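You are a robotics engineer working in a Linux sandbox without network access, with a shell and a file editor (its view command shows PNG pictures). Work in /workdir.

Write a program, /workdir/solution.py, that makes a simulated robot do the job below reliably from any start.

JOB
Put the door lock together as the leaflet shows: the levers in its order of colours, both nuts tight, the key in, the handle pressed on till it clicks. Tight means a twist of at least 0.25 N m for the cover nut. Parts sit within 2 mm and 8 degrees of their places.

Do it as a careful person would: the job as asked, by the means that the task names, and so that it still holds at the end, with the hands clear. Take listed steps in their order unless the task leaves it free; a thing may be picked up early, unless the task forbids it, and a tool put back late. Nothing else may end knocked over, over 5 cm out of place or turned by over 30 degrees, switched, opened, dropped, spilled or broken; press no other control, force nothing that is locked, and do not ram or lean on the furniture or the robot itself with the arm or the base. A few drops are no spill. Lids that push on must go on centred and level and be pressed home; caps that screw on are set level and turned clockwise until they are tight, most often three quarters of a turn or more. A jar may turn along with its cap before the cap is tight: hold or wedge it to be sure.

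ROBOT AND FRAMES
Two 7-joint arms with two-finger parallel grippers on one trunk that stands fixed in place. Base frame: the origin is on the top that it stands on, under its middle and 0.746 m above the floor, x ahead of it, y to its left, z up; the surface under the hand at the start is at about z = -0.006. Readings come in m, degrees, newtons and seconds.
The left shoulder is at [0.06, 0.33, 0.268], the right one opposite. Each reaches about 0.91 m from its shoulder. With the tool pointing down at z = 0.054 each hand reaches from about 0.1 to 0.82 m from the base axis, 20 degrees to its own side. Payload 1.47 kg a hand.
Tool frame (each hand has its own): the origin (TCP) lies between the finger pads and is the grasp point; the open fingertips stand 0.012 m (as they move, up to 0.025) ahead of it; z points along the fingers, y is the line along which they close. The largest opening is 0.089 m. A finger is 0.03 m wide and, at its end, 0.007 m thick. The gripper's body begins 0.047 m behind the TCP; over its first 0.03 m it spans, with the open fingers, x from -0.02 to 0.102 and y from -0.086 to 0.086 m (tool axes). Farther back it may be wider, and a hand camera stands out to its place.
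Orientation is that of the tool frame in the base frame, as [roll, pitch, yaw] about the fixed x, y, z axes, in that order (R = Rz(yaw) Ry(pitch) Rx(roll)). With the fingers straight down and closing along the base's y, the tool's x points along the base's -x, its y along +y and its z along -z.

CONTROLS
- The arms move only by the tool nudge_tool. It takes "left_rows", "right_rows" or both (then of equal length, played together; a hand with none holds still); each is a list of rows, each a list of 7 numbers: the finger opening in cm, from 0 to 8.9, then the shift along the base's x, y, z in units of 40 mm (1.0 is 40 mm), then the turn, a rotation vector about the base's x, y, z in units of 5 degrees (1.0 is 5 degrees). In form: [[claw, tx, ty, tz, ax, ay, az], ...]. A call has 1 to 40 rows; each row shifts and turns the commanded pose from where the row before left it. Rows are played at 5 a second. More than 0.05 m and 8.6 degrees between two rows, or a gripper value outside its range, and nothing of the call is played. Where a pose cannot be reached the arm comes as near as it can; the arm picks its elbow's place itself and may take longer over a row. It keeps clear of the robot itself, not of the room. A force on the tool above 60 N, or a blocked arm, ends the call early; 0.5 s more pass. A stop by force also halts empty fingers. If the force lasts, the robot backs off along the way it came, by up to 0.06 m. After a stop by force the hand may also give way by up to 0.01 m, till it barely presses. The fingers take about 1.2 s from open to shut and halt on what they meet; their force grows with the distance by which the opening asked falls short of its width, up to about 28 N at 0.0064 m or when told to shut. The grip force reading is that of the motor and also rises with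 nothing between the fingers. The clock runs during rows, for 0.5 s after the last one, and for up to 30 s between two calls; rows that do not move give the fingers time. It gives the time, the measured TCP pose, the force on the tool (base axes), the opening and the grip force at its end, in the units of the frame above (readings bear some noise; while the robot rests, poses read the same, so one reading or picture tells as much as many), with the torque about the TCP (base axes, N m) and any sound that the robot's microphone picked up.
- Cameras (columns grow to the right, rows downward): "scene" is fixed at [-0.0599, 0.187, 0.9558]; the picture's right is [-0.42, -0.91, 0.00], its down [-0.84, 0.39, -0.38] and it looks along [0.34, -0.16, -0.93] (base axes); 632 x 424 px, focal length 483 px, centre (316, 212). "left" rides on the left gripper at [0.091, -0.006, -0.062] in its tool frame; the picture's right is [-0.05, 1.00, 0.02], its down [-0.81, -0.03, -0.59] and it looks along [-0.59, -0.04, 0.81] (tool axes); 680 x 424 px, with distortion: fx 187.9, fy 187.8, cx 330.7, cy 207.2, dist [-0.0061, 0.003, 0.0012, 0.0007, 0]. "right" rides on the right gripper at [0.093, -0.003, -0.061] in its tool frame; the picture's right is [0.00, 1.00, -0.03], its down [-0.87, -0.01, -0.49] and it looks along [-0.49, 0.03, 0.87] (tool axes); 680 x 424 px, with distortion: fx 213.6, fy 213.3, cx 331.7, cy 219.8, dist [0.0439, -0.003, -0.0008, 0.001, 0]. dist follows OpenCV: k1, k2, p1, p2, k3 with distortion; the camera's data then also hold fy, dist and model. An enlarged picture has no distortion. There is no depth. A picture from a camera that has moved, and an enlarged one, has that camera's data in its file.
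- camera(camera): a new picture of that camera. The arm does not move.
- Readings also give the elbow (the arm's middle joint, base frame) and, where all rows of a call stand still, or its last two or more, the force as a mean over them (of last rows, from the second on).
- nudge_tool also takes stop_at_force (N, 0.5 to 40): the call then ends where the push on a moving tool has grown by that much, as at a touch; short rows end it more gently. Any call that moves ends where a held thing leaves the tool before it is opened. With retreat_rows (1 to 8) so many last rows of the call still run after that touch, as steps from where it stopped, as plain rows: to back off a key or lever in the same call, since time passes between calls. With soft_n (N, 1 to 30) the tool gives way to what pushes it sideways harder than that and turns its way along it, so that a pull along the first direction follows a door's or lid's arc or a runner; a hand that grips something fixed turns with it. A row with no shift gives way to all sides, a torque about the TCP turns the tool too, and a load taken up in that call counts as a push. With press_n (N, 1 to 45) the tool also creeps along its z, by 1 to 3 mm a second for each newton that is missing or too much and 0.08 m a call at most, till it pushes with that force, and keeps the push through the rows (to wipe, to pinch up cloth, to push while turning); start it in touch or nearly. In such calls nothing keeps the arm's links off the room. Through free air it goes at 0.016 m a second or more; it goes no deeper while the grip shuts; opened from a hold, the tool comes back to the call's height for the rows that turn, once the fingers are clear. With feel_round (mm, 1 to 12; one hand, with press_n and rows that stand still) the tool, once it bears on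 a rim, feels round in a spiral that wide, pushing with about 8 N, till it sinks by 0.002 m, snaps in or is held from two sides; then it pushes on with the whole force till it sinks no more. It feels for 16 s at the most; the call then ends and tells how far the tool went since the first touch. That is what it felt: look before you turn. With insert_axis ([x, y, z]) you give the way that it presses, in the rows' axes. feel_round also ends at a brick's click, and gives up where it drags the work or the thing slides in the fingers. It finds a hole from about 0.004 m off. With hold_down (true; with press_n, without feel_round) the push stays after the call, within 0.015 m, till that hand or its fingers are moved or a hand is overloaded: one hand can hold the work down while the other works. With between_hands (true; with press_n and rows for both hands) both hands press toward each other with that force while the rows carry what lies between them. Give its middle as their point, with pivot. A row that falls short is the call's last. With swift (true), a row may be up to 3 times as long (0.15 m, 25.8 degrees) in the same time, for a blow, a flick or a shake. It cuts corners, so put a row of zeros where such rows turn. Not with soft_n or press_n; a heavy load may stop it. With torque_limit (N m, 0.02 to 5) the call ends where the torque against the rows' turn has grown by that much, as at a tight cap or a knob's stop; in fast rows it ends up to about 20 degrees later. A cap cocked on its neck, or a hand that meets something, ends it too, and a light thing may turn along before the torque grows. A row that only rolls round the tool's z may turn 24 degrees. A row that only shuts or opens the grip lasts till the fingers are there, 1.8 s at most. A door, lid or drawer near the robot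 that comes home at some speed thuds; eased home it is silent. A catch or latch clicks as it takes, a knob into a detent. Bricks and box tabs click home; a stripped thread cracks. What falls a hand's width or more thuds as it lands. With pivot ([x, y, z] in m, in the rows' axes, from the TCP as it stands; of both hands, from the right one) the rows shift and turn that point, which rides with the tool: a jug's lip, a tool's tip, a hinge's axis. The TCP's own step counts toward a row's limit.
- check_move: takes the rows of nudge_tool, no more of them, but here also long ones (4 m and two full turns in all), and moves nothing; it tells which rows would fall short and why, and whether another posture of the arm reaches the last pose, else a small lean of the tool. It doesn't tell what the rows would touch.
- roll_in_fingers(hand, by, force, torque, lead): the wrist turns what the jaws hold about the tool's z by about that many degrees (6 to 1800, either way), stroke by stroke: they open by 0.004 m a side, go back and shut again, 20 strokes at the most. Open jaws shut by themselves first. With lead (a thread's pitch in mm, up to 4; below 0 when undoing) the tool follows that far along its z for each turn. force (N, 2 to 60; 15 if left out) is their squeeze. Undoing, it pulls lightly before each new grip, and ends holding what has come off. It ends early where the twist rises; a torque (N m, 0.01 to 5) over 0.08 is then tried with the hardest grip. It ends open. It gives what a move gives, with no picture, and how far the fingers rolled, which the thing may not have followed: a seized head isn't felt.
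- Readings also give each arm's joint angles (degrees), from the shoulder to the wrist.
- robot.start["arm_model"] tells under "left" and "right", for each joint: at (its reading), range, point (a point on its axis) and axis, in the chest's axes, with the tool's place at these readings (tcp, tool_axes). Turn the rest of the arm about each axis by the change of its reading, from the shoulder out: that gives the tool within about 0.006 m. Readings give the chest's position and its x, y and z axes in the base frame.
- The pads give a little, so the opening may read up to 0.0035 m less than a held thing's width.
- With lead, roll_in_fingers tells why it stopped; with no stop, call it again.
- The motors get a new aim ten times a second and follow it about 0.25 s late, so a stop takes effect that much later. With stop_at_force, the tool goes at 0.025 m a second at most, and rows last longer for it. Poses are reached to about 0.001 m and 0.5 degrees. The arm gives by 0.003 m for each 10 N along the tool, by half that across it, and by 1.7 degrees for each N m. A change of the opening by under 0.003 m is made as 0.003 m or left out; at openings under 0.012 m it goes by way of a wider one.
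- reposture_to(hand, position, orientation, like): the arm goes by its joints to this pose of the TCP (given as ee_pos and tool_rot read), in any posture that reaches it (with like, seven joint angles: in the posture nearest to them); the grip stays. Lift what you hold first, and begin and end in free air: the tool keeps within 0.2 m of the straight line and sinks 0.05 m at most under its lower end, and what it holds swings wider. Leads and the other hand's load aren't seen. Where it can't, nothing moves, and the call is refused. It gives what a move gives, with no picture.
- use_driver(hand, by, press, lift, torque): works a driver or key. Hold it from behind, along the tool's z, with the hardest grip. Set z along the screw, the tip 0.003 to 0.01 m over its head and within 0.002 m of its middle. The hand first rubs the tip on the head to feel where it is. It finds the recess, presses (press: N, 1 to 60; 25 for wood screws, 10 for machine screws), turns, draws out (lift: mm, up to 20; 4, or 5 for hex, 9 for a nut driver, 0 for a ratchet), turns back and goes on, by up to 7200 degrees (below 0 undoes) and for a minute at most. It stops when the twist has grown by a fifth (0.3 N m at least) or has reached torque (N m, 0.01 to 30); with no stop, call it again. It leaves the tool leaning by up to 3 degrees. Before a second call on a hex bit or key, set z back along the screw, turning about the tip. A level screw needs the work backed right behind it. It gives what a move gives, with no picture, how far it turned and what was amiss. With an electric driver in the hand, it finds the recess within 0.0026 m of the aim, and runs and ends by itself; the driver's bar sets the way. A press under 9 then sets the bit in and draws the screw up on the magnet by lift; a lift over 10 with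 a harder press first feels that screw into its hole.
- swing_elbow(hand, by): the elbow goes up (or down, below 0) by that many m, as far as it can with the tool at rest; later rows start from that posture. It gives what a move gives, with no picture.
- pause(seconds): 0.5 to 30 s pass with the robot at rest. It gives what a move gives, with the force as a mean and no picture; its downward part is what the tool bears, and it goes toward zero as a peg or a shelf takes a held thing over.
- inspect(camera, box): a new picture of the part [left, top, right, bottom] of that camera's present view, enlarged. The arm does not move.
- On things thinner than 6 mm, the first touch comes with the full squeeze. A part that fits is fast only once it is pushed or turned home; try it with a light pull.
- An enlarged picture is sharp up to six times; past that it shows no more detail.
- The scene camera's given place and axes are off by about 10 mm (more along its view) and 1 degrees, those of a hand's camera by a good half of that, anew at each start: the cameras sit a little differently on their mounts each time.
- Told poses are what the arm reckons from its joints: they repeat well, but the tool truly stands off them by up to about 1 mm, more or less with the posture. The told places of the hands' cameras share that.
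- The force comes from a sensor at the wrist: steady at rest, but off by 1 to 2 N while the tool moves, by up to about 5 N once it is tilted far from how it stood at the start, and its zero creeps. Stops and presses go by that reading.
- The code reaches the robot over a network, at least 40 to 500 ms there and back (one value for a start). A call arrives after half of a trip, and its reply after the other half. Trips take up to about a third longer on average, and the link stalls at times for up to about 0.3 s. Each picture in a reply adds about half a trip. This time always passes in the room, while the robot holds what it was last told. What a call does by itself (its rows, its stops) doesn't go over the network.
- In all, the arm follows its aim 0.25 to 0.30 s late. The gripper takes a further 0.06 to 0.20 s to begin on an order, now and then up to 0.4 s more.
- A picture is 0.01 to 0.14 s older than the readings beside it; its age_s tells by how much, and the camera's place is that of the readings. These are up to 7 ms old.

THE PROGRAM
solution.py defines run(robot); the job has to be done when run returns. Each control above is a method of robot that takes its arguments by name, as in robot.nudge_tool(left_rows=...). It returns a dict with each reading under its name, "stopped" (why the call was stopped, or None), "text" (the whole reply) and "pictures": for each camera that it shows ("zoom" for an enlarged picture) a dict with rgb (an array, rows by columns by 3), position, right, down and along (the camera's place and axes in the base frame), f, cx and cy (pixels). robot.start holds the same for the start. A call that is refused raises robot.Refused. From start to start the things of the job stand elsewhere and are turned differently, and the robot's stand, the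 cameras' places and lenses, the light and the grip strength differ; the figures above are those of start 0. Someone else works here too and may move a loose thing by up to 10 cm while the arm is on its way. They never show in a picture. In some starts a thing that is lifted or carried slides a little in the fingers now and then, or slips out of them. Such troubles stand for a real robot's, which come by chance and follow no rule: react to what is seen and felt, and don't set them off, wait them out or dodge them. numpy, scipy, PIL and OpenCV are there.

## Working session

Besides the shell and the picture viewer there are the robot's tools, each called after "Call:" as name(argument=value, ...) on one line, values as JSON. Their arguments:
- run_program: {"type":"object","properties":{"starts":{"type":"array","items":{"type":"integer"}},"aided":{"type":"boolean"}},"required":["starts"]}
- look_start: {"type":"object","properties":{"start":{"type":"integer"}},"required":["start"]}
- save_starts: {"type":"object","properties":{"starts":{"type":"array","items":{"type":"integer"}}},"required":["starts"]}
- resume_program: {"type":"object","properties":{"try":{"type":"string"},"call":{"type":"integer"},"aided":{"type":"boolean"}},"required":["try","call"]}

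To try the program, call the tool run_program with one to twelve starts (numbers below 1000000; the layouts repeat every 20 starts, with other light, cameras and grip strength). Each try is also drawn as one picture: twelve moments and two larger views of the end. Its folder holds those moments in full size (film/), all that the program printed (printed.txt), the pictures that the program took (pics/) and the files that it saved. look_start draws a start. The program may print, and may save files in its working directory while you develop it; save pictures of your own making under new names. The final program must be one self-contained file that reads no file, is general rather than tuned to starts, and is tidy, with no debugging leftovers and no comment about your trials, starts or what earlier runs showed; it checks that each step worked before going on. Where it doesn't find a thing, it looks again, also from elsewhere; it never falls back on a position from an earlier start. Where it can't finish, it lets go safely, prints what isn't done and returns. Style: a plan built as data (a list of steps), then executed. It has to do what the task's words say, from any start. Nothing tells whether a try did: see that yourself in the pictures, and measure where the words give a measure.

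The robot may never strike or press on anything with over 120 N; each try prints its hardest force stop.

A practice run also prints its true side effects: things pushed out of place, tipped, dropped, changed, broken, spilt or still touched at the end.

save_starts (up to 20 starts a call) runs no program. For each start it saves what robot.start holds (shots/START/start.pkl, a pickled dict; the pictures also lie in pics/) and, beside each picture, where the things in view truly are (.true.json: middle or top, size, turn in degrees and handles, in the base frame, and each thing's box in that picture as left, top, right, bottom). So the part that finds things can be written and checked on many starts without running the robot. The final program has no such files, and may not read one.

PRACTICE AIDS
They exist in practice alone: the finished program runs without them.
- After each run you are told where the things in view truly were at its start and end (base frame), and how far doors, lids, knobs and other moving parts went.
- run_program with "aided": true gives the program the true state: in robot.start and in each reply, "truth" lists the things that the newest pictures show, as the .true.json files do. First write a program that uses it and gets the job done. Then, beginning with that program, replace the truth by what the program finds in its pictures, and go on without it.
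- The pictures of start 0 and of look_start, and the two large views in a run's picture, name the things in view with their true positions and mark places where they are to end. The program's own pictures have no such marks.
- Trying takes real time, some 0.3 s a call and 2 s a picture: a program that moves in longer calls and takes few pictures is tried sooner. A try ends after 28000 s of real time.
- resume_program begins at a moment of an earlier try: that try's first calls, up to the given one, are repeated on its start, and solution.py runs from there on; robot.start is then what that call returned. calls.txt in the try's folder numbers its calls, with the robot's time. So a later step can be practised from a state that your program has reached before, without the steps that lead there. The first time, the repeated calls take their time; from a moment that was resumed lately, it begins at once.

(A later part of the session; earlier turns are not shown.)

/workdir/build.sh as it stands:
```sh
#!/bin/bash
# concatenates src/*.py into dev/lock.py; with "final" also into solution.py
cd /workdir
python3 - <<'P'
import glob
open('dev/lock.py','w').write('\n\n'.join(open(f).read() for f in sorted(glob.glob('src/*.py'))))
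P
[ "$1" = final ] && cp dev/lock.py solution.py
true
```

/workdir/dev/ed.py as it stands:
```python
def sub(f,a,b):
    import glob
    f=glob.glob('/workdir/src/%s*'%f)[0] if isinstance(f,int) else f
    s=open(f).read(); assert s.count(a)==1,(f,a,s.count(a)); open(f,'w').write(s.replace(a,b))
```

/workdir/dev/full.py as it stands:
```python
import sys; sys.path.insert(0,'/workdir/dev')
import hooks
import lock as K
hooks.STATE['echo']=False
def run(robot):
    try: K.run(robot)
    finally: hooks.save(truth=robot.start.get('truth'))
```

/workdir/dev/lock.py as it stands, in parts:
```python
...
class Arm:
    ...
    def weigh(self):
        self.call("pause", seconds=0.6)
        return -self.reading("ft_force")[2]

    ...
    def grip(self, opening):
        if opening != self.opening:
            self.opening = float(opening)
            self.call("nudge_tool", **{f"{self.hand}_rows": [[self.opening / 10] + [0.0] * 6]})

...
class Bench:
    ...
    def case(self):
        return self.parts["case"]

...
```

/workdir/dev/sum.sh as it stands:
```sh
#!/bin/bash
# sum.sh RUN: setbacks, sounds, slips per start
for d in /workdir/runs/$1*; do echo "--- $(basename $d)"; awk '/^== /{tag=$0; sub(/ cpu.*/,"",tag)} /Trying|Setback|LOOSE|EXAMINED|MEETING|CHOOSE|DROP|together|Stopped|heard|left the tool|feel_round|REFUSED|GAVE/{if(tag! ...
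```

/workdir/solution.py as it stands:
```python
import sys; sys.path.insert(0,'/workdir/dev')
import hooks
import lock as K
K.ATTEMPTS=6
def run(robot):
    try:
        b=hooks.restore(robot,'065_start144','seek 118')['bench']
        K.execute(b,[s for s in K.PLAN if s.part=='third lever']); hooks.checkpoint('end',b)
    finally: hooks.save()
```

```bash
cd /workdir && cat src/72_*.py src/75_*.py; cat dev/hooks.py
```

```text
# ---------------------------------------------------------------- working with both hands

MEETING = 320.0, 0.0, 190.0
STAND_OFF = 70.0


@dataclass
class Stance:
    """An arm at work: its tool's pose, the posture from which it comes in, and the room that it takes."""
    arm: Arm
    tool: np.ndarray
    outside: np.ndarray
    strain: float
    spheres: tuple


def stances(bench, arm, tools, up=50, back=25, roll=0):
    """The stances for those of the tool poses that the arm can come to, from so far up and back, and roll in."""
    for tool in tools:
        strain, outside = bench.room.best_posture(arm.hand, pose(z=up) @ tool @ pose(z=-back), tool)
        if strain < np.inf:
            rolls = np.outer(np.arange(0, roll + 1, 30) - roll / 2, np.eye(7)[6])
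            sweep = nearest_posture(arm.hand, tool, outside) + rolls
            centres, radii, links = arm_spheres(arm.hand, sweep)
            spheres = centres[:, links < 8].reshape(-1, 3), np.tile(radii[links < 8], len(sweep))
            yield Stance(arm, tool, outside, strain + bench.room.strain(arm.hand, sweep).mean(), spheres)


def teams(ones, others):
    """The pairs of stances that keep clear of each other, each with its cost."""
    for one, other in itertools.product(ones, others):
        gap = sphere_gap(*one.spheres, *other.spheres)
        if gap > 12:
            yield one.strain + other.strain + 30 * np.exp(-gap / 20), one, other


def choose_meeting(bench, arm):
    """The cheapest way to pass the held part to the other hand: cost, the two stances, and the new grip."""
    best, other = NO_WAY, arm.other
    for grip in arm.part.takeovers(arm.hold.as_held(arm.held)):
        cost = grip.cost + onward(bench, other, arm.part, grip) if grip.cost + 10 < best[0] else np.inf
        if cost < best[0]:
            given, taken = (pose(*-grip.frame[:3, 3]) @ tool for tool in (inv(arm.held), grip.tool))
            turn, _ = Rotation.align_vectors(SHOULDER[other.hand] - SHOULDER[arm.hand], (given - taken)[:3, 2])
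            for yaw, roll in itertools.product((-30, 0, 30), range(0, 360, 30)):
                T = pose(*MEETING, yaw) @ rotation(1, roll) @ twist((0, 0, 0, *turn.as_rotvec(degrees=True)))
                for strain, giver, taker in teams(stances(bench, arm, [T @ given], 0, STAND_OFF),
                                                  stances(bench, other, [T @ taken], 0, STAND_OFF)):
                    best = cheapest([best, (cost + strain, (giver, taker), grip)])
    return best


def take_over(arm, grip):
    """Looks at the part in the other hand while coming closer, and takes it; then the empty hand draws back."""
    giver, idle, views = arm.other, arm, []
    part, place = giver.part, giver.tool @ giver.held
    try:
        for back in (STAND_OFF, 30, 12):
            if arm.creep(place @ grip.tool @ pose(z=-back), 6, 5):
                raise Setback("the hands have met")
            views.append(arm.look(apply(place, part.shape.sample(200)), 1.3))
        place = match(part.shape, place, views, (1, 1, 1, 0.5, 0.5, 0.5), reach=3).pose
        arm.creep(place @ grip.tool @ pose(z=0.5), 5, 3)
        if not close_on(arm, part, grip, inv(arm.tool) @ place):
            raise Setback(f"the fingers missed the {part.name}")
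        idle = giver
    finally:
        idle.part = None
        idle.grip((grip if idle is arm else giver.hold).width + 10)
        idle.move(idle.aim @ pose(z=-20), idle.aim @ pose(z=-STAND_OFF), step=10)


def hand_over(bench, arm):
    """Passes a part from a spare grip to the other hand, if there is a way; gives the arm that then holds it."""
    arm.offers += 1
    cost, team, grip = choose_meeting(bench, arm) if arm.offers < 3 else NO_WAY
    if cost == np.inf:
        return arm
    (giver, taker), other = team, arm.other
    arm.travel(giver.outside)
    other.calibrate()
    other.grip(grip.width + 10)
    arm.move(giver.tool)
    measure_held(bench, arm)
    other.go(taker.outside)
    take_over(other, grip)
    for way in (to_seat, to_vacancy):
        cost, place, q = way(bench, other, other.part, grip)
        if cost < np.inf:
            other.source = q, place @ inv(other.held)
    return other
# ---------------------------------------------------------------- tightening a nut

TIGHT = 0.25
STROKE = 90


def pressing_tools(bench, nut):
    """Poses in which shut fingers, leaning away from the nut, hover over a corner of the cover."""
    points = bench.surroundings().surface()
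    points = points[points[:, 2] > bench.room.table + LID + 3]
    body = list(itertools.product((-20, 102), (-45, 45), (-47, -100)))
    for corner in np.array(rectangle(-58, 58, -36, 36)):
        away = corner - nut.seat[:2, 3]
        for swing, lean, roll in itertools.product((-60, -30, 0, 30, 60), (20, 35, 50), range(0, 360, 30)):
            tool = (bench.case.place @ pose(*corner, LID + 16, np.degrees(np.arctan2(away[1], away[0])) + swing)
                    @ rotation(1, lean) @ DOWN @ pose(z=-fingertip(0), yaw=roll))
            if norm(away) > 60 and apply(tool, body)[:, 2].min() > bench.room.table + 42:
                if leeway(pose(z=-12) @ tool, 0, points) > 10:
                    yield tool


def choose_stances(bench, nut):
    """The stances of the arm that turns the nut and of the one that keeps the lock from turning."""
    home = bench.case.place @ pose(z=-THREAD) @ nut.seat
    turning, pressing = [T @ nut.grips[0].tool for T in nut.alike(home)], list(pressing_tools(bench, nut))
    options = [team for arm in bench.arms
               for team in teams(stances(bench, arm, turning, roll=STROKE), stances(bench, arm.other, pressing))]
    for _, turner, holder in sorted(options, key=lambda option: option[0])[:30]:
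        hand = holder.arm.hand
        if route(bench.room, hand, HOME[hand], holder.outside, BARE_HAND, turner.spheres):
            return turner, holder
    raise Setback(f"there is no room for both hands at the {nut.name}")


@contextlib.contextmanager
def taking(stance):
    """The arm comes to its stance, and leaves it by the way it came whatever happens there."""
    arm = stance.arm
    arm.go(stance.outside)
    outside, opening = arm.aim, arm.opening
    try:
        yield
    finally:
        arm.grip(opening)
        arm.lift_off()
        arm.move(outside)


def hold_down(arm, tool):
    """Presses on the cover with shut fingers; the push lasts until that hand moves again."""
    arm.move(pose(z=15) @ tool, tool, step=12)
    if not arm.lower(22, 4, 1.5):
        raise Setback("the cover is not under the fingers")
    arm.press(25, 8, hold_down=True)


def stroke(arm, nut, torque, turn=15.0):
    """Turns the nut by one stroke at most, and goes back open; tells whether the twist rose to the torque."""
    start, opening = arm.aim, arm.opening
    arm.grip(0)
    if arm.gap < nut.grips[0].width - 4:
        raise Setback(f"the {nut.name} is not between the fingers")
    reply = arm.move(start @ pose(yaw=STROKE), turn=turn, torque_limit=torque)
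    arm.grip(opening)
    arm.move(start, turn=8 if reply["stopped"] else 15)
    return "torque" in (reply["stopped"] or "")


def nut_height(bench, arm, nut):
    """Looks how far the nut still stands over the cover."""
    measure_loose(bench, arm, bench.case)
    guess = pose(*nut.seat[:2, 3], nut.fitted[2, 3])
    nut.fitted = measure_fitted(bench, arm, nut, guess, (0.2, 0.2, 2), (0, 0, 3, 0, 0, 0))
    return nut.fitted[2, 3] - LID * bench.size


def run_down(bench, arm, nut, tool):
    """Turns the nut until it bears on the cover, and on until the pads slip. The tool's pose is in the case's frame."""
    snug = False
    for _ in range(12):
        if nut_height(bench, arm, nut) < THREAD / 2 and snug:
            for _ in range(4):
                stroke(arm, nut, 2 * TIGHT, 8)
            if any(stroke(arm, nut, TIGHT) for _ in range(3)):
                return
        arm.move(bench.case.place @ tool @ pose(yaw=-STROKE / 2))
        snug = any(stroke(arm, nut, TIGHT) for _ in range(360 // STROKE))
    raise Setback(f"the {nut.name} does not come tight")


def tighten(bench, nut):
    """One hand holds the lock down while the other turns the nut."""
    set_in(bench, nut)
    turner, holder = choose_stances(bench, nut)
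    arm, to_case = turner.arm, inv(bench.case.place)
    arm.other.park()
    arm.other.grip(0)
    arm.calibrate()
    arm.grip(nut.grips[0].width + 10)
    with taking(turner):
        for over in (26, 0):
            nut_height(bench, arm, nut)
            arm.move(pose(z=over) @ bench.case.place @ to_case @ turner.tool, step=12)
        with taking(holder):
            hold_down(holder.arm, bench.case.place @ to_case @ holder.tool)
            run_down(bench, arm, nut, to_case @ turner.tool)
    measure_loose(bench, arm, bench.case)
"""dev only: logs calls, stores views and checkpoints"""
import pickle,time,os,glob,sys,traceback,numpy as np,cv2
import lock as K
np.set_printoptions(precision=2,suppress=True,linewidth=200)
import builtins
LOG=open('log.txt','a',buffering=1)
def print(*a): builtins.print(*a,file=LOG)
def both(*a): print('PRINT',*a); STATE['echo'] and builtins.print(*a)
K.print=both
VIEWS=[];FITS=[];STATE={'tag':'','verbose':True,'echo':False};CK={}
def pack(v,**k):
    return dict(jpg=cv2.imencode('.jpg',v.rgb[...,::-1],[cv2.IMWRITE_JPEG_QUALITY,96,cv2.IMWRITE_JPEG_SAMPLING_FACTOR,cv2.IMWRITE_JPEG_SAMPLING_FACTOR_444])[1],camera=v.camera,focal=v.focal,centre=v.centre,tool=v.tool,**k)
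_look=K.Arm.look
def look(self,*a,**k):
    v=_look(self,*a,**k); v.n=len(VIEWS)
    VIEWS.append(pack(v,hand=self.hand,gap=self.gap,tag=STATE['tag'],call=N[0],q={h:np.array(self.readings[h+'_joint angles'])*K.JOINT_SIGN[h] for h in K.HANDS},truth=self.readings.get('truth')))
    return v
K.Arm.look=look
_call=K.Arm.call
N=[2]
def call(self,control,**a):
    N[0]+=1
    try: r=_call(self,control,**a)
    except K.Setback as e: print('   #%d REFUSED'%N[0],e); raise
    if control in('inspect','camera'): return r
    ex=[l for l in r['text'].split('\n') if l.strip() and not l.startswith(('left_','right_','chest','time_s','head pan')) and 'allow' not in l]
    o={k:v for k,v in a.items() if not k.endswith('rows') and k not in('hand','position','orientation','like')}
    if STATE['verbose'] or r['stopped']:
        print('   #%d t%.0f %s %s'%(N[0],self.readings['time_s'],self.hand[0],control[:5]),self.tool[:3,3].round(1),'g%.1f'%self.gap,'F',self.reading('ft_force'),*( [self.joints.round(),'cl%.0f'%self.room.clearance(self.hand,self.joints)] if control=='reposture_to' else []),o or '',' '.join(ex).replace(': the force on the tool changed by as much as was asked; the commanded pose now lies on the row\'s line, as far along as the tool got',' TOUCH')[:500])
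    return r
K.Arm.call=call
_move=K.Arm.move
MISS=[]
def move(self,*t,**k):
    r=_move(self,*t,**k)
    if not r['stopped']: MISS.append((N[0],*(self.tool-t[-1])[:3,3],*K.turn_of(self.tool@K.inv(t[-1]))))
    return r
K.Arm.move=move
_follow=K.Arm.follow
def follow(self,st):
    _follow(self,st); MISS.append((-N[0],*(self.tool-self.aim)[:3,3],*K.turn_of(self.tool@K.inv(self.aim))))
K.Arm.follow=follow
_match=K.match
def match(shape,guess,views,*a,**k):
    if k.get('sure')==0: return _match(shape,guess,views,*a,**k)
    t=time.process_time(); f=_match(shape,guess,views,*a,**k); fr=sys._getframe(1); L=fr.f_locals
    name=L.get('name') or getattr(L.get('part'),'name','gauge'); M=K.pose(*shape.middle)
    print('      fit%d v%s %s: %.2f seen %.0f'%(len(FITS),getattr(views[-1],'n','?'),name,f.score,f.seen),K.twist_of(K.inv(guess@M)@f.pose@M),'%.1fs'%(time.process_time()-t),'CONFIRM' if len(views)>1 else '')
    FITS.append(dict(name=name,shape=K.Shape(shape.edges.astype(np.float32),shape.solids),guess=guess,views=[getattr(v,'n',None) for v in views],fit=f,args=(a,k)))
    return f
K.match=match
_cand=K.Bench.sightings
def cand(self,*a,**k):
    t=time.process_time(); R=_cand(self,*a,**k)
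    print('   cand',a[0].name,' '.join('%.2f(%d,%d,%d y%d t%d)'%(f.score,*f.pose[:3,3],K.yaw_of(f.pose),K.tilt_of(f.pose)) for f in R[:5]),'%.0fs'%(time.process_time()-t))
    return R
K.Bench.sightings=cand
K.Arm.__getstate__=lambda s:{k:({a:b for a,b in v.items() if a!='pictures'} if k=='readings' else dict(v,rgb=np.zeros((424,680,0))) if k=='lens' else v) for k,v in s.__dict__.items() if k!='robot'}
K.Bench.__getstate__=lambda s:dict(s.__dict__,views=[])
def checkpoint(tag,bench,**k):
    STATE['tag']=tag; CK[tag]=pickle.dumps(dict(bench=bench,N=N[0],**k)); print('== %s call %d cpu %.0f'%(tag,N[0],time.process_time()))
def restore(robot,run,tag):
    D=pickle.loads(pickle.load(open(glob.glob('/workdir/runs/%s*/ck.pkl'%run)[0],'rb'))[tag]); b=D['bench']
    r=dict(robot.pause(seconds=.5)); N[0]=D['N']+1
    for a in b.arms: a.robot,a.readings=robot,r; a.tool=a.told_pose()
    if isinstance(b.room.refused,list): b.room.refused=K.Room().refused
    new=K.list_parts(b.size)
    for n,p in new.items():
        for f in KEEP:
            if hasattr(b.parts[n],f): setattr(p,f,getattr(b.parts[n],f))
    for a in b.arms:
        if a.part: a.part=new[a.part.name]
    b.parts=new
    return D
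KEEP=('place','fitted','lost','colour','disturbed','tried','home','hemmed_in')
def save(**k):
    pickle.dump(CK,open('ck.pkl','wb')); pickle.dump(dict(views=VIEWS,fits=FITS,miss=MISS,**k),open('views.pkl','wb'))
_persist=K.persist
def persist(bench,step):
    if step.part: checkpoint(step.action.__name__+' '+step.part,bench)
    return _persist(bench,step)
K.persist=persist
def resume(robot,run,tag,skip=0,count=99):
    b=restore(robot,run,tag)['bench']
    k=[s.action.__name__+' '+(s.part or '') for s in K.PLAN].index(tag)
    K.execute(b,K.PLAN[k+skip:k+skip+count]); checkpoint('end',b); return b
_held=K.measure_held
def measure_held(b,arm,**k):
    _held(b,arm,**k); f=arm.hold.frame; print('      held',K.twist_of(K.inv(f)@arm.hold.tool@arm.held@f),'to seat',K.twist_of(K.inv(arm.part.nearest(b.case.place@arm.part.seat,arm.tool@arm.held))@arm.tool@arm.held))
K.measure_held=measure_held
_lead=K.lead_in
def lead_in(b,arm,part,seat):
    _lead(b,arm,part,seat); print('   DEPTH',K.twist_of(K.inv(b.case.place@seat)@arm.tool@arm.held))
K.lead_in=lead_in
_accept=K.Bench.accept
def accept(b,p):
    was=p.fitted is not None; r=_accept(b,p); T=K.inv(b.case.place)@p.place
    if not was and p.disturbed: print('   FITTED' if r else '   LOOSE',p.name,K.twist_of(K.inv(p.nearest(p.seat,T))@T))
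    return r
K.Bench.accept=accept
_choose=K.choose
def choose(b,p):
    if p.fallen: CK['choose %d'%len(VIEWS)]=pickle.dumps(dict(bench=b,N=N[0],part=p.name))
    t=time.process_time(); r=_choose(b,p); print('   CHOOSE' if p.fallen else '   choose',r[0].hand,K.twist_of(r[1].frame).round(),'lean',r[1].lean,'w %.1f cost %.0f'%(r[1].width,r[1].cost),'SPARE'*r[1].spare,'room %.1f'%K.leeway(r[2]@r[1].tool,r[1].width+5,b.surroundings(p).surface()),'at',K.twist_of(r[2]).round(),'v%d %.0fs'%(len(VIEWS),time.process_time()-t)); return r
K.choose=choose
_ex=K.Bench.examine
def examine(b,p,point):
    t=time.process_time(); f=_ex(b,p,point); print('   EXAMINED %s at'%p.name,point.round(),'-> %.2f'%f.score,K.apply(f.pose,p.shape.middle).round(1),'up',f.pose[2,:3],'low %.1f'%(K.apply(f.pose,p.shape.surface())[:,2].min()-b.room.table),'v%d %.0fs'%(len(VIEWS)-1,time.process_time()-t)); return f
K.Bench.examine=examine
_ru=K.Bench.rummage
def rummage(b,p,point):
    t=time.process_time(); f=_ru(b,p,point); print('   EXAMINED/RUMMAGED %s at'%p.name,point.round(),'-> %.2f'%f.score,K.apply(f.pose,p.shape.middle).round(1),'up',f.pose[2,:3],'low %.1f'%(K.apply(f.pose,p.shape.surface())[:,2].min()-b.room.table),'v%d %.0fs'%(len(VIEWS)-1,time.process_time()-t)); return f
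K.Bench.rummage=rummage
_seek=K.Bench.seek
def seek(b,p):
    CK['seek %d'%len(VIEWS)]=pickle.dumps(dict(bench=b,N=N[0],part=p.name)); print('   SEEK',p.name,len(VIEWS)); return _seek(b,p)
K.Bench.seek=seek
_cm=K.choose_meeting
def cm(b,arm):
    t=time.process_time(); r=_cm(b,arm); print('   MEETING %.1f'%r[0],*([r[2].lean,[s.tool[:3,2] for s in r[1]],'gap %.0f'%K.sphere_gap(*r[1][0].spheres,*r[1][1].spheres)] if r[1] else []),'%.0fs'%(time.process_time()-t)); return r
K.choose_meeting=cm
def provoke(drops):
    """practice only: name -> (tilt, height of lowest point, where): lets a part fall once to exercise the rescue"""
    _pick=K.pick
    def pick(b,p):
        todo=drops.get(p.name)
        if not todo or b.beside(b.case,K.apply(p.place,p.shape.middle))<5: return _pick(b,p)
        tilt,h,where=todo[0] if isinstance(todo,list) else todo; full=p.leaning_grips
        if tilt>70: p.leaning_grips=[g for g in full if g.lean==28 and not g.spare]
        try: arm=_pick(b,p)
        finally: p.leaning_grips=full
        if arm.hold.spare: return arm
        drops[p.name]=todo[1:] if isinstance(todo,list) else None
        if isinstance(where,tuple):
            T=b.case.place@K.pose(*where[:2],h,where[2])@K.pose(*-p.shape.middle); opts=[]
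            for A in p.alike(T):
                tool=A@K.inv(arm.held)@K.rotation(1,tilt); opts.append((*b.room.best_posture(arm.hand,K.pose(z=130-h)@tool,tool),tool))
            c,q,tool=K.cheapest(opts)
            if c==np.inf: return arm
            arm.travel(q); arm.move(tool); print('   DROP',p.name,where)
            arm.grip(arm.hold.width+25); arm.weigh(); arm.rise(); arm.grip(0)
            raise K.Setback('practice drop')
        xy=b.expected(p) if where is None else K.apply(b.case.place@p.seat,p.shape.middle)[:2] if where=='seat' else b.parts[where].home[:2,3]
        opts=[]
        for t in range(tilt,-1,-5):
            for yaw in range(0,360,20):
                tool=K.pose(yaw=yaw)@arm.aim@K.rotation(1,t); P=K.apply(tool@arm.held,p.shape.sample(60))
                tool=K.pose(*(xy-P.mean(0)[:2]),b.room.table+h-P[:,2].min())@tool
                c,q=b.room.best_posture(arm.hand,K.pose(z=125-h)@tool,tool); opts.append((c+(not tilt)*abs(K.wrap(yaw)),q,tool))
            if min(o[0] for o in opts)<60: break
        c,q,tool=K.cheapest(opts); arm.travel(q); arm.creep(tool,6,5)
        print('   DROP',p.name,'tilt %.0f'%K.tilt_of(arm.tool@arm.held))
        arm.grip(arm.hold.width+25); arm.weigh(); arm.rise(); arm.grip(0)
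        raise K.Setback('practice drop')
    K.pick=pick
```

```bash
cd /workdir/dev && export OMP_NUM_THREADS=1 && python3 - <<'P'
from ed import sub
sub(71,"LEVER_HAVEN = 5.5","LEVER_HAVEN = 4.3")
sub(80,"ATTEMPTS = 16","ATTEMPTS = 20")
sub(70,"    return (3 * np.exp(-room / 2) + 30 * max(-room, 0) * max(-room, 1)\n","    return (3 * np.exp(-room / 2) + (70 if part.hemmed_in else 30) * max(-room, 0) * max(-room, 1)\n")
sub(70,"    tool, tare, part.disturbed, bench.case.lost = part.place @ grip.tool, arm.weigh(), True, part.hemmed_in\n","    tool, tare = part.place @ grip.tool, arm.weigh()\n    part.disturbed, bench.case.lost = True, part.hemmed_in > 0\n")
P
cd .. && ./build.sh && cp dev/full.py solution.py && awk 'length>120' dev/lock.py | wc -l; df -h /workdir | tail -1; du -sh runs
```

```text
0
/dev/vda        252G   16G   66G  20% /
14G	runs
```

Call:
run_program(starts=[178,163,164,146,149,150])

```text
start 178: the program ran to its end; ended at 1691 s after 928 calls; force stops 0; side effects: none; picture: runs/068_start178/film.png
truly, at the start (base frame, m): lock case middle [0.166, 0.061, 0.018], turned -94.0 degrees; red lock lever middle [0.332, 0.246, 0.015], turned 83.0 degrees; yellow lock lever middle [0.228, 0.251, 0.015], turned -93.0 degrees; green lock lever middle [0.276, 0.251, 0.015], turned -73.0 degrees; blue lock lever middle [0.172, 0.249, 0.015], turned -90.0 degrees; latch bolt middle [0.36, 0.039, 0.008], turned -91.0 degrees; dead bolt middle [0.413, 0.049, 0.009], turned -83.0 degrees; brass follower middle [0.101, 0.227, 0.011], turned -82.0 degrees; nylon spacer middle [0.341, 0.345, 0.001], turned -84.0 degrees; handle rose middle [0.269, 0.375, 0.002], turned -75.0 degrees; lock cover middle [0.22, -0.112, 0.022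], turned 98.0 degrees; square spindle middle [0.334, -0.106, 0.03], turned 102.0 degrees; door key middle [0.343, -0.158, 0.039], turned -80.0 degrees; coil spring middle [0.354, -0.22, 0.025], turned 99.0 degrees; cover nut middle [0.402, 0.247, 0.008], turned 64.0 degrees; cover nut middle [0.41, 0.316, 0.008], turned 80.0 degrees
truly, at the end (base frame, m): lock case middle [0.165, 0.055, 0.018], turned -95.0 degrees; red lock lever middle [0.153, 0.042, 0.007], turned -95.0 degrees; green lock lever middle [0.153, 0.042, 0.013], turned -94.0 degrees; latch bolt middle [0.195, 0.04, 0.011], turned -95.0 degrees; dead bolt middle [0.151, 0.023, 0.011], turned -95.0 degrees; nylon spacer middle [0.154, 0.065, 0.02], turned -14.0 degrees; handle rose middle [0.177, 0.105, 0.03], turned -35.0 degrees; lock cover middle [0.166, 0.054, 0.03], turned -95.0 degrees; door key middle [0.13, 0.04, 0.038], turned -95.0 degrees; cover nut middle [0.189, 0.07, 0.036], turned 90.0 degrees; cover nut middle [0.123, 0.003, 0.036], turned -32.0 degrees; door handle middle [0.181, 0.152, 0.063], turned -96.0 degrees

start 163: the program ran to its end; ended at 1326 s after 864 calls; force stops 0; side effects: none; picture: runs/068_start163/film.png
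truly, at the start (base frame, m): lock case middle [0.287, 0.021, 0.019], turned -106.0 degrees; red lock lever middle [0.245, 0.171, 0.016], turned -85.0 degrees; yellow lock lever middle [0.362, 0.173, 0.016], turned -77.0 degrees; green lock lever middle [0.311, 0.171, 0.016], turned 84.0 degrees; blue lock lever middle [0.425, 0.175, 0.016], turned 79.0 degrees; latch bolt middle [0.384, 0.026, 0.009], turned -94.0 degrees; dead bolt middle [0.464, 0.042, 0.009], turned -80.0 degrees; brass follower middle [0.216, 0.301, 0.012], turned -81.0 degrees; nylon spacer middle [0.327, 0.271, 0.002], turned -84.0 degrees; handle rose middle [0.324, 0.34, 0.003], turned -129.0 degrees; lock cover middle [0.16, -0.185, 0.021], turned -160.0 degrees; square spindle middle [0.366, -0.187, 0.031], turned -26.0 degrees; door key middle [0.354, -0.239, 0.04], turned -103.0 degrees; coil spring middle [0.326, -0.291, 0.026], turned 73.0 degrees; cover nut middle [0.48, 0.323, 0.009], turned 88.0 degrees; cover nut middle [0.499, 0.191, 0.009], turned 98.0 degrees
truly, at the end (base frame, m): lock case middle [0.294, 0.022, 0.019], turned -108.0 degrees; red lock lever middle [0.279, 0.014, 0.008], turned -108.0 degrees; yellow lock lever middle [0.279, 0.014, 0.011], turned -108.0 degrees; green lock lever middle [0.279, 0.013, 0.013], turned -108.0 degrees; blue lock lever middle [0.279, 0.014, 0.016], turned -109.0 degrees; latch bolt middle [0.32, 0.001, 0.012], turned -108.0 degrees; dead bolt middle [0.273, -0.006, 0.012], turned -108.0 degrees; brass follower middle [0.324, 0.066, 0.015], turned -107.0 degrees; nylon spacer middle [0.286, 0.035, 0.021], turned -57.0 degrees; handle rose middle [0.317, 0.068, 0.031], turned 33.0 degrees; lock cover middle [0.294, 0.023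, 0.031], turned -107.0 degrees; square spindle middle [0.317, 0.068, 0.031], turned 73.0 degrees; door key middle [0.256, 0.016, 0.039], turned -108.0 degrees; cover nut middle [0.24, -0.019, 0.037], turned -139.0 degrees; cover nut middle [0.321, 0.032, 0.037], turned 137.0 degrees; door handle middle [0.331, 0.114, 0.064], turned -107.0 degrees

start 164: the program ran to its end; ended at 1436 s after 893 calls; force stops 0; side effects: none; picture: runs/068_start164/film.png
truly, at the start (base frame, m): lock case middle [0.308, 0.005, 0.015], turned -86.0 degrees; red lock lever middle [0.215, 0.238, 0.011], turned 103.0 degrees; yellow lock lever middle [0.326, 0.211, 0.011], turned 74.0 degrees; green lock lever middle [0.372, 0.197, 0.011], turned -100.0 degrees; blue lock lever middle [0.269, 0.226, 0.011], turned 68.0 degrees; latch bolt middle [0.526, 0.11, 0.004], turned -87.0 degrees; dead bolt middle [0.451, 0.006, 0.005], turned -92.0 degrees; brass follower middle [0.462, 0.209, 0.007], turned 15.0 degrees; nylon spacer middle [0.268, 0.323, -0.003], turned -93.0 degrees; handle rose middle [0.36, 0.38, -0.002], turned -85.0 degrees; lock cover middle [0.189, -0.193, 0.016], turned 153.0 degrees; square spindle middle [0.447, -0.136, 0.027], turned -99.0 degrees; door key middle [0.44, -0.189, 0.036], turned -97.0 degrees; coil spring middle [0.418, -0.235, 0.022], turned 74.0 degrees; cover nut middle [0.179, 0.336, 0.004], turned 96.0 degrees; cover nut middle [0.518, 0.269, 0.004], turned 84.0 degrees
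truly, at the end (base frame, m): lock case middle [0.307, 0.009, 0.015], turned -87.0 degrees; red lock lever middle [0.296, -0.005, 0.003], turned -87.0 degrees; yellow lock lever middle [0.296, -0.005, 0.006], turned -87.0 degrees; green lock lever middle [0.296, -0.005, 0.009], turned -87.0 degrees; blue lock lever middle [0.296, -0.005, 0.012], turned -87.0 degrees; latch bolt middle [0.339, -0.002, 0.007], turned -87.0 degrees; dead bolt middle [0.297, -0.026, 0.007], turned -87.0 degrees; brass follower middle [0.321, 0.06, 0.01], turned -88.0 degrees; nylon spacer middle [0.294, 0.018, 0.016], turned -105.0 degrees; handle rose middle [0.312, 0.061, 0.027], turned -81.0 degrees; lock cover middle [0.308, 0.009, 0.026], turned -87.0 degrees; square spindle middle [0.312, 0.06, 0.026], turned -87.0 degrees; door key middle [0.273, -0.011, 0.035], turned -87.0 degrees; coil spring middle [0.336, -0.032, 0.009], turned 93.0 degrees; cover nut middle [0.271, -0.049, 0.033], turned -24.0 degrees; cover nut middle [0.33, 0.028, 0.033], turned -89.0 degrees

start 146: the program ran to its end; ended at 1725 s after 914 calls; force stops 0; side effects: none; picture: runs/068_start146/film.png
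truly, at the start (base frame, m): lock case middle [0.242, -0.024, 0.015], turned -77.0 degrees; red lock lever middle [0.195, 0.169, 0.012], turned -84.0 degrees; yellow lock lever middle [0.245, 0.181, 0.012], turned -77.0 degrees; green lock lever middle [0.355, 0.206, 0.012], turned -77.0 degrees; blue lock lever middle [0.298, 0.193, 0.012], turned -85.0 degrees; latch bolt middle [0.387, -0.03, 0.005], turned -93.0 degrees; dead bolt middle [0.45, 0.063, 0.005], turned -68.0 degrees; brass follower middle [0.485, 0.198, 0.008], turned 168.0 degrees; nylon spacer middle [0.171, 0.298, -0.002], turned -106.0 degrees; handle rose middle [0.358, 0.303, -0.001], turned -46.0 degrees; lock cover middle [0.193, -0.219, 0.018], turned 97.0 degrees; square spindle middle [0.37, -0.167, 0.027], turned -3.0 degrees; door key middle [0.356, -0.217, 0.035], turned -106.0 degrees; coil spring middle [0.326, -0.261, 0.022], turned 69.0 degrees; cover nut middle [0.472, 0.309, 0.005], turned 105.0 degrees; cover nut middle [0.25, 0.341, 0.005], turned 90.0 degrees
truly, at the end (base frame, m): lock case middle [0.249, -0.022, 0.015], turned -77.0 degrees; red lock lever middle [0.241, -0.037, 0.003], turned -77.0 degrees; yellow lock lever middle [0.241, -0.037, 0.006], turned -77.0 degrees; green lock lever middle [0.241, -0.037, 0.009], turned -77.0 degrees; blue lock lever middle [0.241, -0.037, 0.012], turned -77.0 degrees; latch bolt middle [0.281, -0.026, 0.008], turned -76.0 degrees; dead bolt middle [0.245, -0.055, 0.008], turned -77.0 degrees; brass follower middle [0.253, 0.029, 0.01], turned -76.0 degrees; handle rose middle [0.245, 0.028, 0.027], turned 102.0 degrees; lock cover middle [0.25, -0.022, 0.026], turned -77.0 degrees; square spindle middle [0.245, 0.027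, 0.026], turned 104.0 degrees; door key middle [0.22, -0.046, 0.034], turned -77.0 degrees; cover nut middle [0.225, -0.083, 0.032], turned 52.0 degrees; cover nut middle [0.267, 0.0, 0.032], turned 84.0 degrees; door handle middle [0.234, 0.073, 0.059], turned -77.0 degrees

start 149: the program crashed; ended at 239 s after 95 calls; force stops 0; side effects: none; picture: runs/068_start149/film.png
truly, at the start (base frame, m): lock case middle [0.243, 0.034, 0.02], turned -94.0 degrees; red lock lever middle [0.32, 0.191, 0.016], turned 80.0 degrees; yellow lock lever middle [0.38, 0.183, 0.016], turned -92.0 degrees; green lock lever middle [0.198, 0.21, 0.016], turned 99.0 degrees; blue lock lever middle [0.262, 0.196, 0.016], turned 65.0 degrees; latch bolt middle [0.485, -0.045, 0.01], turned 98.0 degrees; dead bolt middle [0.365, 0.048, 0.01], turned 127.0 degrees; brass follower middle [0.23, 0.282, 0.012], turned -78.0 degrees; nylon spacer middle [0.401, 0.298, 0.003], turned -69.0 degrees; handle rose middle [0.455, 0.23, 0.004], turned -89.0 degrees; lock cover middle [0.207, -0.155, 0.022], turned 74.0 degrees; square spindle middle [0.392, -0.209, 0.032], turned -29.0 degrees; door key middle [0.378, -0.26, 0.04], turned -119.0 degrees; coil spring middle [0.341, -0.334, 0.027], turned -94.0 degrees; cover nut middle [0.537, 0.158, 0.01], turned 71.0 degrees; cover nut middle [0.481, 0.138, 0.01], turned 98.0 degrees
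truly, at the end (base frame, m): lock case middle [0.243, 0.034, 0.02], turned -94.0 degrees; red lock lever middle [0.32, 0.191, 0.016], turned 80.0 degrees; yellow lock lever middle [0.38, 0.183, 0.016], turned -92.0 degrees; green lock lever middle [0.198, 0.21, 0.016], turned 99.0 degrees; blue lock lever middle [0.262, 0.196, 0.016], turned 65.0 degrees; latch bolt middle [0.485, -0.045, 0.01], turned 98.0 degrees; dead bolt middle [0.365, 0.048, 0.01], turned 127.0 degrees; brass follower middle [0.23, 0.282, 0.012], turned -78.0 degrees; nylon spacer middle [0.401, 0.298, 0.003], turned -69.0 degrees; handle rose middle [0.455, 0.23, 0.004], turned -89.0 degrees; lock cover middle [0.207, -0.155, 0.022], turned 74.0 degrees; square spindle middle [0.392, -0.209, 0.032], turned -29.0 degrees; door key middle [0.378, -0.26, 0.04], turned -119.0 degrees; coil spring middle [0.341, -0.334, 0.027], turned -94.0 degrees; cover nut middle [0.537, 0.158, 0.01], turned 71.0 degrees; cover nut middle [0.481, 0.138, 0.01], turned 98.0 degrees
Traceback (most recent call last):
  File "solution.py", line 6, in run
    try: K.run(robot)
         ~~~~~^^^^^^^
  File "/workdir/dev/lock.py", line 2567, in run
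    execute(Bench(robot), PLAN)
    ~~~~~~~^^^^^^^^^^^^^^^^^^^^
  File "/workdir/dev/lock.py", line 2558, in execute
    persist(bench, step)
    ~~~~~~~^^^^^^^^^^^^^
  File "/workdir/dev/hooks.py", line 81, in persist
    return _persist(bench,step)
  File "/workdir/dev/lock.py", line 2538, in persist
    return step.action(bench, bench.parts[step.part]) if step.part else step.action(bench)
                                                                        ~~~~~~~~~~~^^^^^^^
  File "/workdir/dev/lock.py", line 1807, in find_parts
    bench.seek(part)
    ~~~~~~~~~~^^^^^^
  File "/workdir/dev/hooks.py", line 116, in seek
    CK['seek %d'%len(VIEWS)]=pickle.dumps(dict(bench=b,N=N[0],part=p.name)); print('   SEEK',p.name,len(VIEWS)); return _seek(b,p)
                                                                                                                        ~~~~~^^^^^
  File "/workdir/dev/lock.py", line 1692, in seek
    for found in self.finds(part, spot, views, examined):
                 ~~~~~~~~~~^^^^^^^^^^^^^^^^^^^^^^^^^^^^^
  File "/workdir/dev/lock.py", line 1680, in finds
    yield self.rummage(part, spot)
          ~~~~~~~~~~~~^^^^^^^^^^^^
  File "/workdir/dev/hooks.py", line 112, in rummage
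    t=time.process_time(); f=_ru(b,p,point); print('   EXAMINED/RUMMAGED %s at'%p.name,point.round(),'-> %.2f'%f.score,K.apply(f.pose,p.shape.middle).round(1),'up',f.pose[2,:3],'low %.1f'%(K.apply(f.pose,p.shape.surface())[:,2].min()-b.room.table),'v%d %.0fs'%(len(VIEWS)-1,time.process_time()-t)); return f
                                                                                       ^^^^^^^^^^^
AttributeError: 'tuple' object has no attribute 'round'. Did you mean: 'count'?

start 150: the program ran to its end; ended at 1576 s after 1029 calls; force stops 0; side effects: none; picture: runs/068_start150/film.png
truly, at the start (base frame, m): lock case middle [0.24, -0.035, 0.013], turned -115.0 degrees; red lock lever middle [0.218, 0.132, 0.008], turned -87.0 degrees; yellow lock lever middle [0.38, 0.123, 0.008], turned 96.0 degrees; green lock lever middle [0.271, 0.129, 0.008], turned -100.0 degrees; blue lock lever middle [0.328, 0.125, 0.008], turned -83.0 degrees; latch bolt middle [0.365, -0.104, 0.003], turned -107.0 degrees; dead bolt middle [0.452, 0.02, 0.003], turned -92.0 degrees; brass follower middle [0.121, 0.197, 0.005], turned -110.0 degrees; nylon spacer middle [0.285, 0.232, -0.004], turned -68.0 degrees; handle rose middle [0.392, 0.245, -0.003], turned -135.0 degrees; lock cover middle [0.255, -0.243, 0.016], turned 85.0 degrees; square spindle middle [0.348, -0.231, 0.025], turned 71.0 degrees; door key middle [0.343, -0.285, 0.034], turned -96.0 degrees; coil spring middle [0.333, -0.366, 0.02], turned 76.0 degrees; cover nut middle [0.401, 0.306, 0.003], turned 80.0 degrees; cover nut middle [0.452, 0.13, 0.003], turned 99.0 degrees
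truly, at the end (base frame, m): lock case middle [0.249, -0.04, 0.013], turned -113.0 degrees; red lock lever middle [0.232, -0.047, 0.001], turned -113.0 degrees; yellow lock lever middle [0.232, -0.047, 0.004], turned -113.0 degrees; green lock lever middle [0.233, -0.047, 0.007], turned -113.0 degrees; blue lock lever middle [0.233, -0.047, 0.01], turned -113.0 degrees; latch bolt middle [0.273, -0.063, 0.006], turned -113.0 degrees; dead bolt middle [0.225, -0.065, 0.006], turned -113.0 degrees; nylon spacer middle [0.242, -0.026, 0.014], turned -46.0 degrees; handle rose middle [0.277, 0.005, 0.025], turned 23.0 degrees; lock cover middle [0.249, -0.04, 0.025], turned -113.0 degrees; square spindle middle [0.276, 0.005, 0.024], turned 158.0 degrees; door key middle [0.209, -0.043, 0.033], turned -113.0 degrees; coil spring middle [0.257, -0.089, 0.007], turned -113.0 degrees; cover nut middle [0.191, -0.077, 0.031], turned 54.0 degrees; cover nut middle [0.277, -0.033, 0.031], turned -177.0 degrees; door handle middle [0.294, 0.05, 0.059], turned -112.0 degrees
```

```bash
cd /workdir && sed -i "s/EXAMINED\/RUMMAGED %s at'%p.name,point.round()/EXAMINED\/RUMMAGED %s at'%p.name,np.round(point)/" dev/hooks.py && dev/sum.sh 068 150 | grep -v feel_round | grep -v "^== " | cut -c1-170; echo; grep -v "^   #" runs/068_start149/log.txt | tail -50 | cut -c1-220
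```

```text
--- 068_start146
   CHOOSE left [ 0.  0. 51.  0.  0. 90.] lean 0 w 4.5 cost 0  room 16.4 at [219. -46.  -2.   1.  -2. -77.] v205 0s
   CHOOSE left [ 0.  0. 51.  0.  0. 90.] lean 0 w 4.5 cost 0  room 14.7 at [219. -45.  -2.   3.  -2. -76.] v209 1s
   #911 t1718 l nudge [246.1  22.4 106.8] g0.0 F [-2.8  3.5 18.6] {'stop_at_force': 15} heard: snap
PRINT The lock is together.
--- 068_start149
   EXAMINED second nut at [277.  60.  35.] -> 0.28 [264.2  80.7  25.4] up [-0. -0.  1.] low 15.0 v40 14s
   EXAMINED second nut at [199. -21.  12.] -> 0.35 [197.7 -25.5  11.3] up [ 1. -0. -0.] low -0.9 v43 9s
   EXAMINED second nut at [ 62. -20.  11.] -> 0.17 [ 44.6 -21.4  38.3] up [ 1.  0. -0.] low 26.1 v46 9s
--- 068_start150
   #96 REFUSED the robot refused reposture_to: it found no way there; nothing moved
PRINT Setback: the first nut is not where it should be.
   EXAMINED first nut at [450.  55.   4.] -> 0.76 [452.1  54.7   3.3] up [ 0. -0.  1.] low -0.0 v139 1s
   CHOOSE left [ 0.  0. 53.  0.  0. 90.] lean 0 w 4.7 cost 0  room 16.0 at [ 210.  -41.   -3.    1.   -3. -114.] v220 0s
PRINT Setback: the spindle is caught.
   EXAMINED spindle at [266. -16.  -3.] -> 0.66 [264.7 -18.5  24.4] up [ 1.    0.02 -0.  ] low 27.0 v244 6s
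   LOOSE spindle [ -0.3    1.83  27.87  70.02 -68.29  68.27]
   CHOOSE left [  -1.   -0.    7. -127.   -2. -127.] lean 0.0 w 7.5 cost 21 SPARE room 1.0 at [276.   8.  24.  53. -78.  51.] v245 17s
   MEETING 9.4 0 [array([-0.17, -0.71, -0.68]), array([-0.17,  0.71, -0.68])] gap 48 3s
   #1027 t1571 l nudge [275.2  -3.4 108.2] g0.0 F [ 0.4  7.  21.1] {'stop_at_force': 15} heard: snap
PRINT The lock is together.
--- 068_start163
   #524 REFUSED the robot refused reposture_to: it found no way there; nothing moved
   #526 REFUSED the robot refused reposture_to: it found no way there; nothing moved
   CHOOSE left [ 0.  0. 52.  0.  0. 90.] lean 0 w 4.6 cost 0  room 15.7 at [ 256.   15.    3.    2.   -4. -108.] v200 0s
   #862 t1321 l nudge [317.2  59.9 113.1] g0.0 F [ 0.3  5.1 16.4] {'stop_at_force': 15} heard: snap
PRINT The lock is together.
--- 068_start164
   CHOOSE left [ 0.  0. 53.  0.  0. 90.] lean 0 w 4.7 cost 0  room 16.7 at [274. -12.  -2.   3.  -4. -88.] v207 0s
   #858 REFUSED the robot refused reposture_to: it found no way there; nothing moved
   #891 t1431 l nudge [315.3  49.8 109.6] g0.0 F [-0.9  0.7 13.4] {'stop_at_force': 15} heard: snap
PRINT The lock is together.
--- 068_start178
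   EXAMINED handle at [ 397. -163.   47.] -> 0.59 [ 396.9 -162.8   46.5] up [ 0.01 -0.01  1.  ] low 20.8 v36 4s
   #107 REFUSED the robot refused reposture_to: it found no way there; nothing moved
PRINT Setback: the dead bolt is not where it should be.
   EXAMINED dead bolt at [369.  20.   9.] -> 0.75 [369.3  21.1   8.3] up [-0. -0.  1.] low -0.8 v77 3s
   CHOOSE left [ 0.  0. 52.  0.  0. 90.] lean 0 w 4.6 cost 0  room 15.0 at [129.  41.   2.   3.  -3. -94.] v214 0s
   #925 t1684 l nudge [177.1  98.9 111.7] g0.0 F [-0.7  3.3 12.3] {'stop_at_force': 15} heard: snap
PRINT The lock is together.

      fit28 v43 second nut: 0.31 seen 437 [-0.75 -0.8   1.27  0.17 -0.15 -0.  ] 0.2s CONFIRM
      fit29 v43 second nut: 0.21 seen 488 [-3.01  0.82 -1.7   0.4   0.03  0.23] 0.2s CONFIRM
      fit30 v43 second nut: 0.21 seen 489 [-2.76  1.63 -1.5   0.53  0.03  0.3 ] 0.2s CONFIRM
      fit31 v43 second nut: 0.27 seen 439 [-0.36  0.07 -0.98 -0.33  0.09  0.  ] 0.2s CONFIRM
      fit32 v43 second nut: 0.28 seen 439 [ 5.85  1.26 -1.13 -1.99 -0.02 -0.  ] 0.2s CONFIRM
      fit33 v43 second nut: 0.32 seen 436 [-3.69  0.71 -0.49  0.8  -0.11 -0.  ] 0.2s CONFIRM
      fit34 v43 second nut: 0.35 seen 436 [-0.89 -0.09 -1.23  1.34 -0.25 -0.  ] 0.2s CONFIRM
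      fit35 v43 second nut: 0.37 seen 437 [ 3.83 -0.91  0.73 -0.17 -4.24  0.04] 1.3s CONFIRM
   EXAMINED second nut at [199. -21.  12.] -> 0.35 [197.7 -25.5  11.3] up [ 1. -0. -0.] low -0.9 v43 9s
   cand second nut 0.40(62,-13,38 y-1 t60) 0.33(58,-17,30 y-4 t59) 0.31(62,-18,14 y-17 t59) 0.30(57,-18,22 y-5 t59) 0.30(48,-17,32 y0 t0) 2s
   cand second nut 0.35(73,-25,36 y-63 t89) 0.35(68,-4,38 y120 t59) 0.34(73,-18,28 y107 t90) 0.34(68,-4,44 y-66 t90) 0.34(80,-23,30 y-61 t60) 2s
   cand second nut 0.49(54,-21,36 y-159 t90) 0.46(39,-13,28 y-14 t90) 0.37(36,-20,36 y-24 t90) 0.37(37,-22,44 y-60 t90) 0.37(39,-14,20 y-41 t90) 1s
      fit36 v46 second nut: 0.29 seen 451 [ 0.92 -0.    0.13 -0.14 -0.02 -0.08] 0.2s CONFIRM
      fit37 v46 second nut: 0.28 seen 475 [-3.34  1.08 -1.04 -0.62 -0.04 -0.36] 0.2s CONFIRM
      fit38 v46 second nut: 0.26 seen 480 [ 0.23 -0.16  0.03 -0.64  0.03 -0.37] 0.2s CONFIRM
      fit39 v46 second nut: 0.28 seen 475 [ 2.33 -1.05  1.22  0.51 -0.05  0.29] 0.2s CONFIRM
      fit40 v46 second nut: 0.22 seen 431 [5.37 0.32 1.57 0.14 0.   0.  ] 0.2s CONFIRM
      fit41 v46 second nut: 0.19 seen 435 [ 1.03 -1.49  2.39 -0.53  0.02 -0.3 ] 0.2s CONFIRM
      fit42 v46 second nut: 0.21 seen 407 [-1.27 -1.83  2.91  0.37 -0.01 -0.  ] 0.2s CONFIRM
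      fit43 v46 second nut: 0.21 seen 421 [-0.96  1.41 -0.72  1.18 -0.04 -0.  ] 0.2s CONFIRM
      fit44 v46 second nut: 0.32 seen 393 [ 2.16 -0.81  0.13 -1.16 -0.08  0.  ] 0.2s CONFIRM
      fit45 v46 second nut: 0.28 seen 395 [ 3.63  1.05  0.01 -0.34 -0.    0.  ] 0.2s CONFIRM
      fit46 v46 second nut: 0.26 seen 416 [-0.08  0.08  0.47  1.27 -0.02  0.  ] 0.2s CONFIRM
      fit47 v46 second nut: 0.25 seen 387 [-0.49 -2.54 -0.04  0.31 -0.03 -0.  ] 0.2s CONFIRM
      fit48 v46 second nut: 0.32 seen 393 [-0.12  0.01  0.04  0.35 -1.   -0.1 ] 1.2s CONFIRM
   EXAMINED second nut at [ 62. -20.  11.] -> 0.17 [ 44.6 -21.4  38.3] up [ 1.  0. -0.] low 26.1 v46 9s
      fit49 v49 gauge: 0.45 seen 282 [-0.05  0.2  -0.11  0.34  0.45  0.27] 0.4s CONFIRM
      fit50 v49 gauge: 0.45 seen 282 [ 0.04 -0.08 -0.04  0.2   0.42  0.27] 0.4s CONFIRM
      fit51 v49 gauge: 0.43 seen 298 [-0.07  0.03 -0.   -0.01 -0.1   0.02] 0.5s CONFIRM
      fit52 v49 gauge: 0.43 seen 292 [-0.02 -0.08 -0.   -0.01 -0.03 -0.19] 0.5s CONFIRM
      fit53 v49 gauge: 0.34 seen 265 [-0.06 -0.67  0.33 -1.28 -0.31 -0.2 ] 0.4s CONFIRM
      fit54 v49 gauge: 0.47 seen 296 [-0.95  4.3   0.83 -5.4  -0.3   0.25] 0.4s CONFIRM
      fit55 v49 gauge: 0.42 seen 295 [ 0.02 -0.05  0.   -0.02 -0.06 -0.07] 0.4s CONFIRM
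      fit56 v49 gauge: 0.38 seen 319 [ 1.23  1.53 -0.03 -0.3   0.62  0.59] 0.5s CONFIRM
      fit57 v49 gauge: 0.39 seen 302 [ 1.22 -0.15  0.01 -0.   -0.05 -5.57] 0.4s CONFIRM
      fit58 v49 gauge: 0.36 seen 328 [ 0.11 -0.37  0.03  0.21 -0.17  0.49] 0.4s CONFIRM
      fit59 v49 gauge: 0.45 seen 301 [ 0.76  0.17 -1.5   9.91 -2.89 10.17] 0.4s CONFIRM
      fit60 v49 gauge: 0.36 seen 291 [ 0.05  0.1   0.04 -0.06  0.27  0.19] 0.5s CONFIRM
      fit61 v52 gauge: 0.39 seen 435 [ 0.02 -0.03 -0.01 -0.02 -0.17 -0.04] 0.5s CONFIRM
      fit62 v52 gauge: 0.36 seen 446 [ 2.61 -0.24 -0.    0.02  0.03  0.11] 0.5s CONFIRM
      fit63 v52 gauge: 0.38 seen 437 [-0.05 -2.19 -0.13 -0.23 -0.69  0.01] 0.5s CONFIRM
      fit64 v52 gauge: 0.34 seen 446 [-0.   -0.09  0.02  0.11  0.19  0.3 ] 0.5s CONFIRM
      fit65 v52 gauge: 0.35 seen 401 [-0.    0.01 -0.01 -0.02  0.09 -0.1 ] 0.5s CONFIRM
      fit66 v52 gauge: 0.34 seen 401 [-0.01 -0.09 -0.02  0.04 -0.17 -0.2 ] 0.5s CONFIRM
      fit67 v52 gauge: 0.34 seen 448 [-0.01  0.04  0.    0.01  0.1   0.61] 0.5s CONFIRM
      fit68 v52 gauge: 0.39 seen 396 [ 0.02  0.19 -0.25  1.47  0.11 -0.68] 0.5s CONFIRM
      fit69 v52 gauge: 0.35 seen 402 [ 0.35 -0.03 -0.01  0.03 -0.2   0.04] 0.5s CONFIRM
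      fit70 v52 gauge: 0.32 seen 411 [ 0.01  0.02  0.02 -0.08  0.14  0.1 ] 0.6s CONFIRM
      fit71 v52 gauge: 0.36 seen 447 [-0.22 -1.6  -1.16  5.31 -0.45  0.25] 0.6s CONFIRM
      fit72 v52 gauge: 0.29 seen 439 [-0.15  6.14  0.01  2.74 -0.19 -0.37] 0.5s CONFIRM
```

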